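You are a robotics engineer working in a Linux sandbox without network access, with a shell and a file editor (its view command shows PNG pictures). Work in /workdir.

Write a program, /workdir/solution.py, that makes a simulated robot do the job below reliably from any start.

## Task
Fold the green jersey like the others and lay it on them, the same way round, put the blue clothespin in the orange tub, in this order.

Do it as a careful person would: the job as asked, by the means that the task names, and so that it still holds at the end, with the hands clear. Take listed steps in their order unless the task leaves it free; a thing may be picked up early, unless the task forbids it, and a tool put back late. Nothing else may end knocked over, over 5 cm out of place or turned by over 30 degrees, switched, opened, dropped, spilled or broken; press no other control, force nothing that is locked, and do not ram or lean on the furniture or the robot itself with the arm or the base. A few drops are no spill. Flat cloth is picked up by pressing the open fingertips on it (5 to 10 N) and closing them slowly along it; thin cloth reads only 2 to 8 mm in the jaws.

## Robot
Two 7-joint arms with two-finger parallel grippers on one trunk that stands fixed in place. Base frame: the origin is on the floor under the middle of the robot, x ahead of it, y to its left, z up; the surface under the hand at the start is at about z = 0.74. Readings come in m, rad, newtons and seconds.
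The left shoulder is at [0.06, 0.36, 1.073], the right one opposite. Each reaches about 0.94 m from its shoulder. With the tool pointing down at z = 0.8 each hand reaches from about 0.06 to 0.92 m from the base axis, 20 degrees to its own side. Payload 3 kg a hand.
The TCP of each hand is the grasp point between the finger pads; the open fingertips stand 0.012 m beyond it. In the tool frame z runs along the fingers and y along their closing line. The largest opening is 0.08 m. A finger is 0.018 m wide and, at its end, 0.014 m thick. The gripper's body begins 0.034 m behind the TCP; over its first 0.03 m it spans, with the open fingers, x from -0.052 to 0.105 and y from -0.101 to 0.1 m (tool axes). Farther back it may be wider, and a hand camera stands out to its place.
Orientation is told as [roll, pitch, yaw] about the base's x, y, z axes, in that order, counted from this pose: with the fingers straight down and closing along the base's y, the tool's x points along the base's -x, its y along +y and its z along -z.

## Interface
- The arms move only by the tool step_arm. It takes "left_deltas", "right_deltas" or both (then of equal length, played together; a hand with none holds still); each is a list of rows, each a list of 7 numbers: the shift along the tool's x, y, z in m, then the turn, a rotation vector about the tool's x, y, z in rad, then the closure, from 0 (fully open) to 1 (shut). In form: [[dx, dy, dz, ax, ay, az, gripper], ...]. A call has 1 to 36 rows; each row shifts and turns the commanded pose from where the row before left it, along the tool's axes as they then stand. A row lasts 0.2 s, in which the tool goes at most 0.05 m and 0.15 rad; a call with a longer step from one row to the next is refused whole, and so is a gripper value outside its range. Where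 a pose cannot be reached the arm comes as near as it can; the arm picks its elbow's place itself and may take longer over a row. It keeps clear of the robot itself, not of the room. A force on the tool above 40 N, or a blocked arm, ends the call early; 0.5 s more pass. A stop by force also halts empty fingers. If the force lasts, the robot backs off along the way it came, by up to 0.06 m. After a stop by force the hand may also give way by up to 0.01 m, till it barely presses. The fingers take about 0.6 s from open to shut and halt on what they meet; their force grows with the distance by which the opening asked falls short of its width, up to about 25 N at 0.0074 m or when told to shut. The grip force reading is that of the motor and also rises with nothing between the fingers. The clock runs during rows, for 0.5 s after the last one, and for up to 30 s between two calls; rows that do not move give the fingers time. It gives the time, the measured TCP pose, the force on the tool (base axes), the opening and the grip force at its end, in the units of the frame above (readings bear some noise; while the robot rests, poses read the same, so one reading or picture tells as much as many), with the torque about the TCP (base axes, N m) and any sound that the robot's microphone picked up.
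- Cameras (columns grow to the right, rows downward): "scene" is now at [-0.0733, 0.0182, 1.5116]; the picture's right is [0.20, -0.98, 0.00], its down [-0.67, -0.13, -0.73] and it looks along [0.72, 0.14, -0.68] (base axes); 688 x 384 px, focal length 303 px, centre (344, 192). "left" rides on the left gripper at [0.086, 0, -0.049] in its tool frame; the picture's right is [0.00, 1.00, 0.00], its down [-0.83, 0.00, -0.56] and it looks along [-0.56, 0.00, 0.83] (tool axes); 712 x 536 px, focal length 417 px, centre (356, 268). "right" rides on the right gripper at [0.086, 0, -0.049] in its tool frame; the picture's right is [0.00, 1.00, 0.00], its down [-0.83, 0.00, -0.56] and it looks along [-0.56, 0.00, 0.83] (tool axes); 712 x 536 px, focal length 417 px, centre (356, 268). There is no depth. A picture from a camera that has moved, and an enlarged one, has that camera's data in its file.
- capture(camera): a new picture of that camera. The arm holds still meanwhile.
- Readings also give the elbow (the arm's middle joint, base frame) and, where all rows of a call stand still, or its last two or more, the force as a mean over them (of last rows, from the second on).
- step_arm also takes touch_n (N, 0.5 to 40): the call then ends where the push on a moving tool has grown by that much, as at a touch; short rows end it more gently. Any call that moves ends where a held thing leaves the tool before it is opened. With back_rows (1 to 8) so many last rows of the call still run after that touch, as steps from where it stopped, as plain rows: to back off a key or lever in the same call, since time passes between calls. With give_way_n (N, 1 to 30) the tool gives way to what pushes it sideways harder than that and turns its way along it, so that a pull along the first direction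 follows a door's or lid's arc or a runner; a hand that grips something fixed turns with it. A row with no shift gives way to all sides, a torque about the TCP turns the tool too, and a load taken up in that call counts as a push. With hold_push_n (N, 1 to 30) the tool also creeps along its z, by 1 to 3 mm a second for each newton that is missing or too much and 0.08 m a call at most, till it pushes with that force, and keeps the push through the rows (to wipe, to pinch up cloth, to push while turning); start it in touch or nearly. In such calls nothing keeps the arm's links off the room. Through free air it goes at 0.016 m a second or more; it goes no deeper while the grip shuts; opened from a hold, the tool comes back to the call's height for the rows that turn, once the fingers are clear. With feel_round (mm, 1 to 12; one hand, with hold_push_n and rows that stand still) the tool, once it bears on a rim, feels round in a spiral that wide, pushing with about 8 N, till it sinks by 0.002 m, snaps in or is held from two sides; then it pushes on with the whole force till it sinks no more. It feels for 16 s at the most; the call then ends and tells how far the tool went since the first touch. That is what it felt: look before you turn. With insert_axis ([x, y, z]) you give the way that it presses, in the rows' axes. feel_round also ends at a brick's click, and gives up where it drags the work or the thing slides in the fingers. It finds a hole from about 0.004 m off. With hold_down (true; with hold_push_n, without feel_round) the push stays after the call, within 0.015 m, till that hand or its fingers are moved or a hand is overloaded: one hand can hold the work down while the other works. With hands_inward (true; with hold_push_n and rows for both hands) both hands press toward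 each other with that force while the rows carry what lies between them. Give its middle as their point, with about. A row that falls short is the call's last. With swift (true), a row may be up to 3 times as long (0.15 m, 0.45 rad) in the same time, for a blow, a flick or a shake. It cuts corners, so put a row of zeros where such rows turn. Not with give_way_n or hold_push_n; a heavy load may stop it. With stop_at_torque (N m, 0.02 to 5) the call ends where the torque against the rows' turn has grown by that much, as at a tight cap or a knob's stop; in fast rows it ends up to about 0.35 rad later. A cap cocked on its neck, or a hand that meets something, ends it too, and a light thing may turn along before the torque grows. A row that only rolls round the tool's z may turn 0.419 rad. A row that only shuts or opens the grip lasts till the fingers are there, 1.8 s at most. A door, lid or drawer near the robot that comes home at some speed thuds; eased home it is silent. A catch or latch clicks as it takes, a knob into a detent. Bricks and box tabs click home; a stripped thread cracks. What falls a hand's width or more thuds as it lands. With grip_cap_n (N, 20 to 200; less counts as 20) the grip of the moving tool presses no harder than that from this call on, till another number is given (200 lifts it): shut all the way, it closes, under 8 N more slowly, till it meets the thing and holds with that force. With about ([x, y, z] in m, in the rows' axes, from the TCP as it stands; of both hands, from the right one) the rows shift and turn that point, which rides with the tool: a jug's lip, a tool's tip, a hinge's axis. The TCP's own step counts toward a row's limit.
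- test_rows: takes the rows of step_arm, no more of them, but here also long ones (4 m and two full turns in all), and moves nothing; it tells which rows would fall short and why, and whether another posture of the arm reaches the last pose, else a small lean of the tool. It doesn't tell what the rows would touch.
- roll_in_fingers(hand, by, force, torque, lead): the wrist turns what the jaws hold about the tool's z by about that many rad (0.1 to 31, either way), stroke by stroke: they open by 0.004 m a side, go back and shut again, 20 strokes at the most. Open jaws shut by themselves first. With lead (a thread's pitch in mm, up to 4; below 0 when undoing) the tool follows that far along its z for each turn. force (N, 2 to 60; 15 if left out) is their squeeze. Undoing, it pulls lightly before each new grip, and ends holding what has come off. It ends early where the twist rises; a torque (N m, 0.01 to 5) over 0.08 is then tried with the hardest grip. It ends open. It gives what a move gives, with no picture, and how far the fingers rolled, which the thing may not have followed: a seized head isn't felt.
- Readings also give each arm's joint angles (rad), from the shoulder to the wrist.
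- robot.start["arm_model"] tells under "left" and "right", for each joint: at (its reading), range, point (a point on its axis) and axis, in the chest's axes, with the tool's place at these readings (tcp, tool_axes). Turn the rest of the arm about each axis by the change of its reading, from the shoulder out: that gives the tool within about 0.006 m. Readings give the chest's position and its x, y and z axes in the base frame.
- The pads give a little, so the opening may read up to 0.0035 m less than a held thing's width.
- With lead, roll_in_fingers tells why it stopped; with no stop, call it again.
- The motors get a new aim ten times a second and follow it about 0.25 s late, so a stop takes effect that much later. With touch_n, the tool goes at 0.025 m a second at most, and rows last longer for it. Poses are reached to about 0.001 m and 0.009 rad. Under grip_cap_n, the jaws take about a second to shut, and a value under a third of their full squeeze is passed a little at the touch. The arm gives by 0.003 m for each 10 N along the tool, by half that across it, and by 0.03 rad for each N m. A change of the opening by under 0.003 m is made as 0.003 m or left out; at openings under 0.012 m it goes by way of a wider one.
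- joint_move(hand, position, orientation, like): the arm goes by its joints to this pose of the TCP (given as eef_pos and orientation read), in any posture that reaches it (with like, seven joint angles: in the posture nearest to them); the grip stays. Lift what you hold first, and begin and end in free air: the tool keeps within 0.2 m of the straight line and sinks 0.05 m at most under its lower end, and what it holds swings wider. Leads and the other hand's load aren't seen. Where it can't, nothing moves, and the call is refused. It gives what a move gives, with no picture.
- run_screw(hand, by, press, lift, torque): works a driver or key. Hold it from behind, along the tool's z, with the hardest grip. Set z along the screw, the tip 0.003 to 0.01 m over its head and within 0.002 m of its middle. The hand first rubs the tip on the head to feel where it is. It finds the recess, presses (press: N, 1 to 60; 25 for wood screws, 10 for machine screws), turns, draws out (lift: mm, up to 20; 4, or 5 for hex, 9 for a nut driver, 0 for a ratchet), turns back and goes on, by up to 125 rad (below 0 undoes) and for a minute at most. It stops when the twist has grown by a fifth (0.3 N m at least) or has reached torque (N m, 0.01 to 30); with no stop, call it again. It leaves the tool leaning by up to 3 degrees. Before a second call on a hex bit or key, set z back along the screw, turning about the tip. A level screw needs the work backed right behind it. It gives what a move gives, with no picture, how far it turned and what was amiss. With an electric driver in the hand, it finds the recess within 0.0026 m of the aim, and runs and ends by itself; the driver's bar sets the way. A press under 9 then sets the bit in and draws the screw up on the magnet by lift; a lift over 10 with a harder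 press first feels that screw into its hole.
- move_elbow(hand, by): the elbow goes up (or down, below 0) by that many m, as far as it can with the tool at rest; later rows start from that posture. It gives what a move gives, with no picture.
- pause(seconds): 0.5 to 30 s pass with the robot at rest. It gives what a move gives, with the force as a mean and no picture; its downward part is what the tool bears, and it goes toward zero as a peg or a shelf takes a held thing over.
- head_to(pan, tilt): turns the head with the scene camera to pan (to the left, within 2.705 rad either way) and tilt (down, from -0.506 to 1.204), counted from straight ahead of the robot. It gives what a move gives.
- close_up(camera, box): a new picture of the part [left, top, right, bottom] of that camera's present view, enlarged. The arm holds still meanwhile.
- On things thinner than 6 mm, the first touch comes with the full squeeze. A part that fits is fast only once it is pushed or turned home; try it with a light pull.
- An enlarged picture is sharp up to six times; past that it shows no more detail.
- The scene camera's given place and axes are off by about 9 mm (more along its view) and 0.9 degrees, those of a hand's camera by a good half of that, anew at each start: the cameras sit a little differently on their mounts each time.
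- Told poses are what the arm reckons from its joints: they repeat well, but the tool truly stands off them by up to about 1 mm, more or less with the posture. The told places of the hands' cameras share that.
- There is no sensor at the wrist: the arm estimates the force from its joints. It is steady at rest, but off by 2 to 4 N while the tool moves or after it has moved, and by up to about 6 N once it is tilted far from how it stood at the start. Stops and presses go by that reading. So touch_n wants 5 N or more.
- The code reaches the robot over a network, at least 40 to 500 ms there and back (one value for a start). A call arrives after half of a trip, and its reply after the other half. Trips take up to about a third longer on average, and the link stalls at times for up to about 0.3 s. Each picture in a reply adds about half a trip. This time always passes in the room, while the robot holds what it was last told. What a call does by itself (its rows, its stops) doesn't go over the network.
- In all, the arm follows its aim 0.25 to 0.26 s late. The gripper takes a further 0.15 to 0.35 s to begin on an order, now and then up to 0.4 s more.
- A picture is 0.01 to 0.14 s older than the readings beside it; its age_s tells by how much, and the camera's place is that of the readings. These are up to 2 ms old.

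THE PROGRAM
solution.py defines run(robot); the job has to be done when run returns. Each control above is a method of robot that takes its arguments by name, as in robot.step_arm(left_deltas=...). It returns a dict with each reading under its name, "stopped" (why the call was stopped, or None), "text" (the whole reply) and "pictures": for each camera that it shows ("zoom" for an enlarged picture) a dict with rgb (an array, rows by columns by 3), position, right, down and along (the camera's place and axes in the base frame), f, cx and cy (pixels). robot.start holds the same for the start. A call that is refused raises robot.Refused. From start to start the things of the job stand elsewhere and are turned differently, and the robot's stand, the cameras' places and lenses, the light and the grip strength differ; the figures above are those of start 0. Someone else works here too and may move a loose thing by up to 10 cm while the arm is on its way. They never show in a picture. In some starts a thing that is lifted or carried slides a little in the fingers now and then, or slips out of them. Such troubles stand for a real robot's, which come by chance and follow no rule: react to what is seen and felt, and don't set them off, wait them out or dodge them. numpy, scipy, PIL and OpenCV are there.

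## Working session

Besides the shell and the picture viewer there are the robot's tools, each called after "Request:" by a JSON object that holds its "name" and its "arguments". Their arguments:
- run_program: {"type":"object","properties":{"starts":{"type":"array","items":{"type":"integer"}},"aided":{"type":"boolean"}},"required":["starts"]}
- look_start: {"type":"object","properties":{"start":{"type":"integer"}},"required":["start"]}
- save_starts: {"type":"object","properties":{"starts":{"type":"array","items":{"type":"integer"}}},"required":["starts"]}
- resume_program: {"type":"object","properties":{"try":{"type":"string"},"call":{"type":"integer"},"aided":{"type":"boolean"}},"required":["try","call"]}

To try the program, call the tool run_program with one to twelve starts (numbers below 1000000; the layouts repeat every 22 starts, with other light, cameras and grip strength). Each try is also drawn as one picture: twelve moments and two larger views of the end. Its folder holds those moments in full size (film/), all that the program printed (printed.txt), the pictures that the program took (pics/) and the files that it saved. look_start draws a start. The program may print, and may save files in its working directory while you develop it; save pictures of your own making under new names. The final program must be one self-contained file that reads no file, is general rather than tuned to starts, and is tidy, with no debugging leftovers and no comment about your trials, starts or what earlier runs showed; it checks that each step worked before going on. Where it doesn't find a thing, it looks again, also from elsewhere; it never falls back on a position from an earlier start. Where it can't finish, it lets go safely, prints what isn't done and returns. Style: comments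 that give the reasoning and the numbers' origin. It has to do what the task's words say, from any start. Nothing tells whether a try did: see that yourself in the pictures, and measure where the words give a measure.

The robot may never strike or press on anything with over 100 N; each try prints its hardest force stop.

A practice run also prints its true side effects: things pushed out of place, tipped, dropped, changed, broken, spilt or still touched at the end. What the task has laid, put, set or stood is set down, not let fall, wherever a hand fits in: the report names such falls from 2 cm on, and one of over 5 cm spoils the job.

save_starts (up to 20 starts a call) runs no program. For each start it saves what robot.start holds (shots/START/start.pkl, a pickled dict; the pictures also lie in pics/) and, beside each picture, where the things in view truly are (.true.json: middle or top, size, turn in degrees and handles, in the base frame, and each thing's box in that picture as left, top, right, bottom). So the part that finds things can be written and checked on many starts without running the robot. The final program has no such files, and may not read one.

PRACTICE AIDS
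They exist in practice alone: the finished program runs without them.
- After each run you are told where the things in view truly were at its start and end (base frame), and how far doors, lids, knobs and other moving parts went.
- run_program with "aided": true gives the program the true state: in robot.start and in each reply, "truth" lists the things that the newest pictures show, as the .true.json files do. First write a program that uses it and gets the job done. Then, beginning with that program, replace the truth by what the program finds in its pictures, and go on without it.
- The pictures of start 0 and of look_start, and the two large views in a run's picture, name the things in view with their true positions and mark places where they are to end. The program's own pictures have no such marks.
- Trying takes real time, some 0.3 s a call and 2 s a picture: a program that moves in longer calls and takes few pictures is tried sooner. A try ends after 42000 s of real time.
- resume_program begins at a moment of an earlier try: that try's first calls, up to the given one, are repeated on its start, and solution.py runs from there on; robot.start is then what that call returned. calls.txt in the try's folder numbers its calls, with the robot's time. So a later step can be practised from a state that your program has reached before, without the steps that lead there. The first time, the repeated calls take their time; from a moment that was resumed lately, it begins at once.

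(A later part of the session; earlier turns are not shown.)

View /workdir/view/m.png

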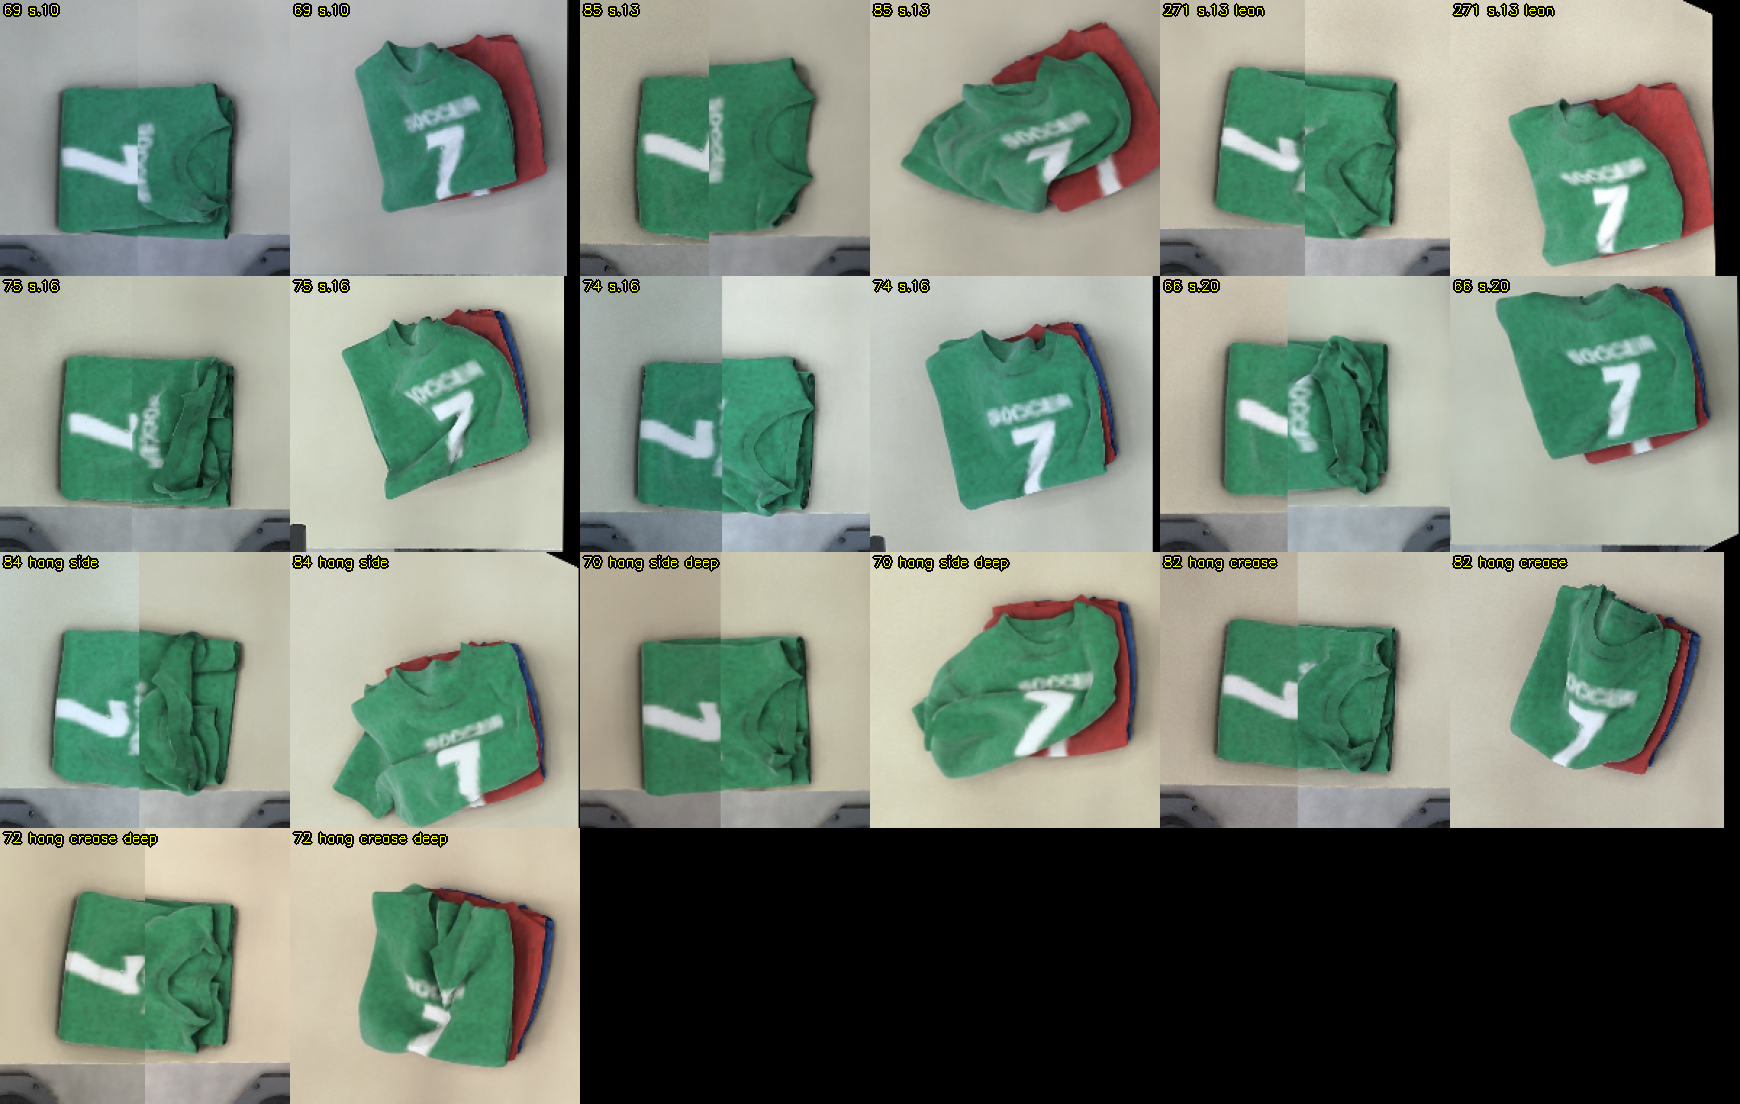

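```bash
cd /workdir; wc -l src/*.py; cat src/a_base.py
```

```text
  518 src/a_base.py
  683 src/b_job.py
   65 src/c_dev.py
   11 src/d_air.py
   92 src/e_var.py
   21 src/p_arms.py
    4 src/x.py
 1394 total
"""Fold the green jersey, lay it on the pile, then put the blue clothespin in the orange tub.

The jersey is hung up by a tip, spread by two corners and laid flat across the table, collar to
the left. Both sides are folded onto its back and the collar is folded down to the hem. Only the
right hand reaches the pile, and a bundle that hangs from one hand falls into pleats, so the
bundle is slid up onto the pile. Every step is planned from a new picture and checked by the
next one. Lengths are in m and angles in degrees, in the base frame.
"""
from collections import namedtuple
from contextlib import suppress
from itertools import zip_longest

import cv2
import numpy as np
from scipy.optimize import least_squares
from scipy.spatial import cKDTree
from scipy.spatial.transform import Rotation

HANDS = ('left', 'right')
SIDE = {'left': 1, 'right': -1}

# From the robot's description.
TABLE = 0.74
SHOULDER = {hand: np.array([0.06, 0.36 * SIDE[hand], 1.073]) for hand in HANDS}
DOWN = np.diag([-1.0, 1.0, -1.0])       # the tool's axes at orientation zero
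OPEN = 0.08
ROW_SHIFT, ROW_TURN, MOST_ROWS = 0.048, 0.145, 36

# Measured on the things themselves.
PILE_TOP = TABLE + 0.041
HEAP_TOP = TABLE + 0.08
TUB_SIZE, TUB_TOP, TUB_WALL = (0.125, 0.100), TABLE + 0.04, 0.007
PIN_SIZE, PIN_TOP = (0.076, 0.018), TABLE + 0.016
# One half of the flat jersey's outline, as (across, from the hem up).
HEM_CORNER, ARMPIT = (0.172, 0.0), (0.178, 0.27)
CUFF_LOW, CUFF_TOP = (0.222, 0.262), (0.277, 0.343)
SEAM, COLLAR, NECK = (0.16, 0.433), (0.06, 0.478), (0.0, 0.46)
SHOULDER_HOLD = (0.172, 0.424)          # where the line of the side seam meets the shoulder


class Setback(Exception):
    """A step did not give what it should."""


def require(condition, complaint):
    if not condition:
        raise Setback(complaint)


# ---------------------------------------------------------------------------- plane geometry

def heading(degrees):
    return np.array([np.cos(np.radians(degrees)), np.sin(np.radians(degrees))])


def angle(vector):
    return np.degrees(np.arctan2(vector[1], vector[0]))


def wrap(degrees, middle=0.0, period=360.0):
    return (degrees - middle + period / 2) % period - period / 2 + middle


def distance(a, b):
    return np.linalg.norm(np.subtract(a, b), axis=-1)


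def polyline(corners, spacing=0.004):
    corners = np.asarray(corners, float)
    return np.concatenate([np.linspace(a, b, int(distance(a, b) / spacing) + 2)
                           for a, b in zip(corners, corners[1:])])


def mirrored(point):
    return -point[0], point[1]


class Frame:
    """Axes on the table: v runs along the heading yaw, u to the right of it."""

    def __init__(self, origin, yaw, size=None):
        self.origin, self.yaw, self.size = np.array(origin, float), float(yaw), size
        self.axes = np.array([heading(yaw - 90), heading(yaw)])

    def world(self, uv):
        return self.origin + np.asarray(uv, float) @ self.axes

    def local(self, xy):
        return (np.asarray(xy, float) - self.origin) @ self.axes.T

    def corners(self):
        return self.world(np.array([[-1, -1], [1, -1], [1, 1], [-1, 1]]) * self.size / 2)

    def clearance(self, xy):
        """How far points lie outside the rectangle of this size about the origin."""
        return np.linalg.norm(np.maximum(abs(self.local(xy)) - self.size / 2, 0), axis=-1)


def rectangle(points):
    """The smallest rectangle round the points, with v along its longer sides."""
    middle, (a, b), yaw = cv2.minAreaRect(np.float32(points) * 1000)
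    return Frame(np.array(middle) / 1000, yaw if a > b else yaw + 90, np.sort([a, b]) / 1000)


# ---------------------------------------------------------------------------- the arms

def posture(yaw, tilt=0.0, toward=None):
    """The tool turned by yaw about the vertical, then leaning by tilt toward a heading.

    The jaws close square to the heading yaw. The camera rides behind the fingers and looks
    forward along that heading.
    """
    return np.r_[yaw, tilt * heading(yaw if toward is None else toward)]


def lean(pose):
    return Rotation.from_rotvec(np.radians([pose[2], -pose[1], 0.0]))


def tool_axes(pose):
    return (lean(pose) * Rotation.from_euler('z', pose[0], degrees=True)).as_matrix() @ DOWN


def bearing(hand, at):
    return angle(np.subtract(at[:2], SHOULDER[hand][:2]))


def middle_yaw(hand, at):
    """By the arm model the last joint turns the hand 164 degrees either way from this yaw."""
    return bearing(hand, at) - 45 * SIDE[hand]


def within_turn(hand, at, yaw):
    """The nearest yaw that keeps a little clear of the ends of the last joint."""
    return np.clip(yaw, middle_yaw(hand, at) - 159, middle_yaw(hand, at) + 159)


def in_reach(hand, at, pose):
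    """By the arm model the wrist sits 0.207 m up the tool and 0.088 m off its axis, and the
    elbow is nearly straight when the wrist is 0.70 m from the shoulder."""
    z = tool_axes(pose)[:, 2]
    back = SHOULDER[hand] - (np.asarray(at) - 0.207 * z)
    return np.hypot(back @ z, np.linalg.norm(back - (back @ z) * z) - 0.088) < 0.70


def reaching(hand, at, yaw, tilt=0.0):
    """The posture with the least lean away from the shoulder that reaches this point."""
    poses = [posture(yaw, t, bearing(hand, at)) for t in np.arange(tilt, 70, 2.0)]
    return next((pose for pose in poses if in_reach(hand, at, pose)), poses[-1])


def gripping(hand, at, yaw, slack=0.0, upright=15):
    """A posture to grip at this point with the jaws level and closing square to yaw, give or
    take slack; None where the arm is too short.

    Level jaws may lean only along their heading. Past upright degrees the camera would come down
    on the work, so the hand is then turned round.
    """
    outward = bearing(hand, at)
    yaw = wrap(yaw, outward, 180)
    for give in np.linspace(0, slack, 4):
        toward = yaw + np.clip(outward - yaw, -give, give)
        for tilt in range(0, 37 if give == slack else upright + 1, 3):
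            pose = posture(toward, tilt)
            if all(in_reach(hand, np.add(at, [0, 0, up]), pose) for up in (0, 0.05)):
                if tilt <= upright:
                    return pose
                round_about = toward - 180 * SIDE[hand]
                if within_turn(hand, at, round_about) == round_about:
                    return posture(round_about, tilt, toward)
    return None


def tip_depth(pose):
    """How far the lowest edge of the fingertips (0.018 m wide) lies under the TCP."""
    tilt = np.radians(np.hypot(*pose[1:]))
    return 0.012 * np.cos(tilt) + 0.009 * np.sin(tilt)


def body_depth(pose):
    """How far the lowest corner of the gripper's body lies under the TCP."""
    corners = np.array([[-0.052, -0.1, -0.034], [-0.052, 0.1, -0.034], [0.03, -0.1, -0.034],
                        [0.03, 0.1, -0.034], [0.105, -0.03, -0.034], [0.105, 0.03, -0.034]])
    return -(corners @ tool_axes(pose)[2]).min()


# A waypoint: place, posture, opening (None keeps each as it is) and the least number of rows.
To = namedtuple('To', 'at pose gap rows', defaults=(None, None, None, 1))


class Arms:
    def __init__(self, robot):
        self.robot = robot
        self.readings = robot.start
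        self.asked = {hand: self.gap(hand) for hand in HANDS}
        self.aim = {}       # rows count from the commanded place, which a pressing hand is not at

    def at(self, hand):
        return np.array(self.readings[hand + '_eef_pos'])

    def gap(self, hand):
        return self.readings[hand + '_finger_gap']

    def holds(self, hand):
        """Empty jaws shut to zero; a single layer of cloth keeps them 0.0015 m apart."""
        return self.asked[hand] == 0 and self.gap(hand) > 0.0008

    def pose(self, hand):
        """The present posture, with yaw counted within the range of the last joint."""
        turn = Rotation.from_euler('xyz', self.readings[hand + '_orientation'])
        z = turn.apply([0, 0, -1])
        pose = posture(0, np.degrees(np.arccos(np.clip(-z[2], -1, 1))), angle(z))
        yaw = angle((lean(pose).inv() * turn).apply([1, 0, 0]))
        pose[0] = wrap(yaw, middle_yaw(hand, self.at(hand)))
        return pose

    def rows(self, ways):
        """Rows that lead the hands, in step, through their waypoints."""
        now = {hand: np.r_[self.aim.get(hand, self.at(hand)), self.pose(hand), self.asked[hand]]
               for hand in ways}
        rows = {hand: [] for hand in ways}
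        for legs in zip_longest(*ways.values(), fillvalue=To()):
            goals, count = {}, max(leg.rows for leg in legs)
            for hand, leg in zip(ways, legs):
                goal = goals[hand] = now[hand].copy()
                for part, value in ((slice(0, 3), leg.at), (slice(3, 6), leg.pose), (6, leg.gap)):
                    if value is not None:
                        goal[part] = value
                way = Rotation.from_matrix([tool_axes(p) for p in
                                            np.linspace(now[hand][3:6], goal[3:6], 9)])
                turn = 8 * (way[:-1].inv() * way[1:]).magnitude().max()
                shift = distance(goal[:3], now[hand][:3])
                count = max(count, int(np.ceil(max(shift / ROW_SHIFT, turn / ROW_TURN))))
            for hand in ways:
                steps = np.linspace(now[hand], goals[hand], count + 1)
                for a, b in zip(steps, steps[1:]):
                    axes = tool_axes(a[3:6])
                    turn = Rotation.from_matrix(axes.T @ tool_axes(b[3:6])).as_rotvec()
                    closure = np.clip(1 - b[6] / OPEN, 0, 1)
                    rows[hand].append(np.r_[axes.T @ (b[:3] - a[:3]), turn, closure].tolist())
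            now = goals
        return rows, now

    def move(self, ways, **options):
        """Moves the hands, and checks that they arrived and still hold what they held."""
        rows, goals = self.rows(ways)
        carrying = [hand for hand in ways if self.holds(hand)
                    and all(row[6] == 1 for row in rows[hand])]
        for first in range(0, len(next(iter(rows.values()))), MOST_ROWS):
            part = {hand + '_deltas': rows[hand][first:first + MOST_ROWS] for hand in ways}
            self.readings = self.robot.step_arm(**part, **options)
            stopped, short = self.readings['stopped'], 'out of reach' in self.readings['text']
            if stopped or short:
                break
        for hand, goal in goals.items():
            self.aim.pop(hand, None)
            if not (stopped or short):
                self.asked[hand] = goal[6]
                if 0.002 < self.at(hand)[2] - goal[2] and distance(self.at(hand), goal[:3]) < 0.01:
                    self.aim[hand] = goal[:3]
            elif hand not in carrying:
                self.asked[hand] = self.gap(hand) if self.gap(hand) > 0.02 else goal[6]
        require(not stopped or 'touch_n' in options, f'a move was stopped: {stopped}')
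        for hand, goal in goals.items():
            require(hand not in carrying or self.holds(hand), f'the {hand} hand lost what it held')
            require(stopped or distance(self.at(hand), goal[:3]) < 0.03,
                    f'the {hand} hand fell short of its aim')
        return stopped

    def pinch(self, spots, middle, opening=0.04, least=0.0026, thick=0.0, above=0.06):
        """Pinches up cloth at spots {hand: (xy, posture)}; gives the places of the holds.

        Fingertips aimed 0.0015 m into the table press with 8 to 10 N through the arm's give.
        Front and back of the jersey together read 0.003 m or more; a hand that reads less has
        only the upper layer and tries again, wider, harder and nearer to the cloth's middle.
        """
        holds = {}
        for again in range(4):
            ways = {}
            for hand, (xy, pose) in spots.items():
                xy = holds[hand] = xy + 0.005 * again * heading(angle(middle - xy))
                z = TABLE + thick - 0.0015 - 0.0008 * again + tip_depth(pose)
                ways[hand] = [To([*xy, z + above], pose, opening + 0.008 * again),
                              To([*xy, z + 0.012], rows=2), To([*xy, z], rows=2), To(gap=0, rows=3)]
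            self.move(ways)
            spots = {hand: spot for hand, spot in spots.items()
                     if not self.holds(hand) or self.gap(hand) < least}
            if not spots:
                return holds
            self.release(spots, above=above)
        raise Setback('the cloth could not be pinched up')

    def release(self, hands, opening=0.03, onward=(0, 0), above=0.06):
        """Opens and lifts the hands. Going onward first, the rear finger wipes flat the tab of
        cloth that stood between the jaws."""
        self.move({hand: [To(gap=opening)]
                   + [To(self.at(hand) + [*onward, 0.002], rows=2)] * any(onward)
                   + [To(self.at(hand) + [*onward, above], rows=2)] for hand in hands})

    def picture(self, camera, box=None):
        if box is None:
            return dict(self.robot.capture(camera=camera)['pictures'][camera])
        return dict(self.robot.close_up(camera=camera, box=box)['pictures']['zoom'])

    def look(self, hand, xy, yaw, height=0.31):
        """A picture of a place on the table. The camera sees from straight under itself forward,
        so the hand stops a little short of the place; it faces one that it cannot get over."""
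        at = [*(xy - 0.3 * height * heading(yaw)), TABLE + height]
        if not in_reach(hand, at, posture(yaw, 8, bearing(hand, at))):
            yaw = bearing(hand, xy)
            at[:2] = xy - 0.3 * height * heading(yaw)
        self.move({hand: [To(at, reaching(hand, at, yaw), OPEN)]})
        return self.picture(hand)

    def rest(self, hands=HANDS):
        """High and to the side, where the scene camera sees the table under the hands."""
        self.move({hand: [To([*self.at(hand)[:2], max(self.at(hand)[2], 0.92)]),
                          To([0.55, 0.40 * SIDE[hand], 1.17], posture(0), OPEN)] for hand in hands})


# ---------------------------------------------------------------------------- seeing

# Hue from, hue to, and least saturation (of 255). The bare table stays under 65.
COLOURS = {'green': (115, 180, 75), 'red': (335, 370, 80), 'orange': (8, 30, 125),
           'yellow': (32, 62, 125), 'blue': (200, 240, 95)}
# Pictures are redrawn as maps of the table: rows run toward the robot, columns to its right.
CELL, MAP_CORNER, MAP_SHAPE = 0.002, np.array([1.10, 0.80]), (370, 1000)


def coloured(picture, colour):
    low, high, saturation = COLOURS[colour]
    hsv = cv2.cvtColor(cv2.GaussianBlur(np.ascontiguousarray(picture['rgb']), (3, 3), 0),
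                       cv2.COLOR_RGB2HSV_FULL)
    return (((hsv[..., 0] * (360 / 256) - low) % 360 < high - low)
            & (hsv[..., 1] > saturation) & (hsv[..., 2] > 20))


def intrinsics(picture):
    """The matrix from directions in the base frame to homogeneous pixels."""
    f = picture['f']
    return (np.array([[f, 0, picture['cx']], [0, f, picture['cy']], [0, 0, 1]])
            @ np.array([picture['right'], picture['down'], picture['along']]))


def pixel(picture, point):
    u, v, w = intrinsics(picture) @ (np.asarray(point) - picture['position'])
    return np.array([u / w, v / w])


def sight(picture, pixels, axis, level):
    """Where the pixels' lines of sight meet the plane on which one coordinate has this level."""
    rays = np.c_[pixels, np.ones(len(pixels))] @ np.linalg.inv(intrinsics(picture)).T
    eye = np.asarray(picture['position'])
    return eye + rays * (level - eye[axis]) / rays[:, axis:axis + 1]


def redraw(picture, image, z):
    """An image from this camera as a map of the level plane at height z."""
    corner = np.r_[MAP_CORNER, z] - picture['position']
    matrix = intrinsics(picture) @ np.c_[[0, -CELL, 0], [-CELL, 0, 0], corner]
    drawn = cv2.warpPerspective(image, matrix, MAP_SHAPE[::-1],
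                                flags=cv2.INTER_LINEAR | cv2.WARP_INVERSE_MAP)
    rows, columns = np.ogrid[:MAP_SHAPE[0], :MAP_SHAPE[1]]
    drawn[matrix[2, 0] * columns + matrix[2, 1] * rows + matrix[2, 2] < 0.01] = 0
    return drawn


def footprint(picture, colour, *heights):
    """A map of where a thing of this colour stands. Seen aslant, a thick thing hides the table
    behind it; what it covers at all of its heights is its true footprint."""
    mask = np.uint8(coloured(picture, colour)) * 255
    return np.all([redraw(picture, mask, z) > 127 for z in heights], axis=0)


def places(mask):
    return MAP_CORNER - CELL * np.argwhere(mask)


def cells(xy):
    return np.clip(np.int32(np.round((MAP_CORNER - xy) / CELL)), 0, np.subtract(MAP_SHAPE, 1))


def outlines(mask):
    """The outer outlines of a map's patches, the largest first."""
    mask = cv2.morphologyEx(np.uint8(mask), cv2.MORPH_CLOSE, np.ones((3, 3)))
    mask = cv2.morphologyEx(mask, cv2.MORPH_OPEN, np.ones((3, 3)))
    found = cv2.findContours(mask, cv2.RETR_EXTERNAL, cv2.CHAIN_APPROX_NONE)[0]
    return [MAP_CORNER - CELL * contour[:, 0, ::-1]
            for contour in sorted(found, key=cv2.contourArea, reverse=True)]


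def area(outline):
    return cv2.contourArea(np.float32(outline))


def enclosed(outline):
    """The map of all that lies within an outline."""
    corners = np.ascontiguousarray(cells(outline)[:, ::-1], np.int32)
    return cv2.fillPoly(np.zeros(MAP_SHAPE, np.uint8), [corners], 1) > 0


def lettering(mask, outline):
    """The places of the white print: the holes in a jersey's patch of colour."""
    holes = np.uint8(enclosed(outline) & ~mask)
    return places(cv2.morphologyEx(holes, cv2.MORPH_OPEN, np.ones((3, 3))))


def collar_way(mask, folded):
    """Of a folded jersey's four headings, the one toward its collar: the white number lies in
    the middle of the opposite half. None where no number shows."""
    patch = np.mgrid[-0.03:0.03:0.003, -0.095:-0.03:0.003].reshape(2, -1).T
    white = {}
    for yaw in folded.yaw + np.arange(0, 360, 90):
        rows, columns = cells(Frame(folded.origin, yaw).world(patch)).T
        white[wrap(yaw)] = 1 - mask[rows, columns].mean()
    second, most = sorted(white, key=white.get)[-2:]
    return most if white[most] > 0.1 and white[most] > 1.5 * white[second] else None


def hull(outline):
    corners = cv2.convexHull(np.float32(outline))[:, 0]
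    return polyline([*corners, corners[0]], CELL)


def find_pile(picture):
    """The top jersey of the pile, with v toward its collar."""
    mask = footprint(picture, 'red', PILE_TOP - 0.005, PILE_TOP - 0.012)
    for outline in map(hull, outlines(mask)[:1]):
        pile = rectangle(outline)
        if pile.size[0] > 0.18 and pile.size[1] < 0.29 and area(outline) > 0.8 * pile.size.prod():
            yaw = collar_way(mask, pile)
            if yaw is not None:
                return squared(outline, yaw)
    return None


def find_thing(picture, colour, size, top, near, within, avoid=None):
    """The patch of this colour and about this size (length, width) that is nearest to a place.
    Gaps as wide as that between a pin's two thin legs are filled."""
    disc = cv2.getStructuringElement(cv2.MORPH_ELLIPSE, (11, 11))
    upper, lower = (cv2.morphologyEx(np.uint8(footprint(picture, colour, z)), cv2.MORPH_CLOSE, disc)
                    for z in (top, (TABLE + top) / 2))
    found = [thing for thing in map(rectangle, outlines(upper & lower)[:12])
             if abs(thing.size[1] - size[0]) < 0.028 and abs(thing.size[0] - size[1]) < 0.022
             and distance(thing.origin, near) < within
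             and (avoid is None or avoid.clearance(thing.origin) > 0.05)]
    return min(found, key=lambda thing: distance(thing.origin, near), default=None)


def table_edge(picture, start, axis, way):
    """The first sharp change of colour on the way from start along x or y, as the median over a
    band 0.5 m broad. The coloured things on the table and their shadows do not count."""
    rgb = np.ascontiguousarray(picture['rgb'])
    things = np.any([footprint(picture, colour, TABLE) for colour in ('green', 'red')], axis=0)
    bare = cv2.dilate(np.uint8(things), np.ones((17, 17))) == 0
    seen = redraw(picture, np.full_like(rgb[..., 0], 255), TABLE) == 255
    cell, half = cells(start), int(0.25 / CELL)
    band = np.s_[cell[axis]::-way, max(cell[1 - axis] - half, 0):cell[1 - axis] + half]
    image, bare, seen = (np.moveaxis(layer, axis, 0)[band] for layer in
                         (np.log(redraw(picture, rgb, TABLE) + 10.0), bare, seen))
    change = np.ma.array(np.linalg.norm(image[6:] - image[:-6], axis=2) * bare[3:-3],
                         mask=~(seen[6:] & seen[:-6]))
    steps = np.ma.median(change, axis=1).filled(0) * (change.count(axis=1) > half)
    sharp = np.flatnonzero(steps > max(0.12, 3 * np.median(steps)))
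    if not len(sharp):
        return None
    peak = steps[sharp[0]:sharp[0] + 8] ** 2
    return start[axis] + way * CELL * (3 + sharp[0] + peak @ np.arange(len(peak)) / peak.sum())


def match(shape, outline, guesses, front):
    """Lays a shape on an outline. Gives its frame and the share of it that lies within 0.01 m of
    the outline; what would hang over the table's front edge does not count."""
    tree = cKDTree(outline)

    def misses(x):
        points = Frame(x[:2], x[2] * 300).world(shape)      # a degree is worth 0.003 m
        return np.where(points[:, 0] > front + 0.008, tree.query(points)[0], 0.006)

    fits = []
    for guess in guesses:
        x = np.r_[guess.origin, guess.yaw / 300]
        for scale in (0.02, 0.005):
            x = least_squares(misses, x, loss='cauchy', f_scale=scale, diff_step=1e-3,
                              max_nfev=25).x
        frame = Frame(x[:2], x[2] * 300)
        seen = frame.world(shape)[:, 0] > front + 0.008
        fits.append((frame, np.sum(misses(x)[seen] < 0.01) / max(seen.sum(), 0.6 * len(shape))))
    return max(fits, key=lambda fit: fit[1])


def crossings(uv, axis, level):
    """The least and greatest other coordinate where an outline crosses a line."""
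    off = abs(uv[:, axis] - level)
    along = uv[off < off.min() + 0.003, 1 - axis]
    return along.min(), along.max()


def edge_line(uv, side, low, high):
    """Slope and offset of u over v along one long side of an outline."""
    v = np.linspace(low, high, 25)
    u = np.array([crossings(uv, 1, level)[side > 0] for level in v])
    slope = np.median((u[12:] - u[:13]) / (v[12:] - v[:13]))
    return slope, np.median(u - slope * v)


def squared(outline, yaw):
    """The rectangle that an outline's four sides keep to, with v near this heading."""
    rough = rectangle(outline)
    frame = Frame(rough.origin, wrap(rough.yaw, yaw, 90))
    slopes = [edge_line(frame.local(outline), side, -0.09, 0.08)[0] for side in (-1, 1)]
    frame = Frame(rough.origin, frame.yaw - np.degrees(np.mean(slopes)))
    uv = frame.local(outline)
    left, right = np.median([crossings(uv, 1, v) for v in np.linspace(-0.09, 0.08, 18)], axis=0)
    ends = np.array([crossings(uv, 0, u) for u in np.linspace(-0.08, 0.08, 17)])
    low, high = np.median(ends[:, 0]), np.percentile(ends[:, 1], 80)
    return Frame(frame.world(((left + right) / 2, (low + high) / 2)), frame.yaw,
                 np.array([right - left, high - low]))
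```

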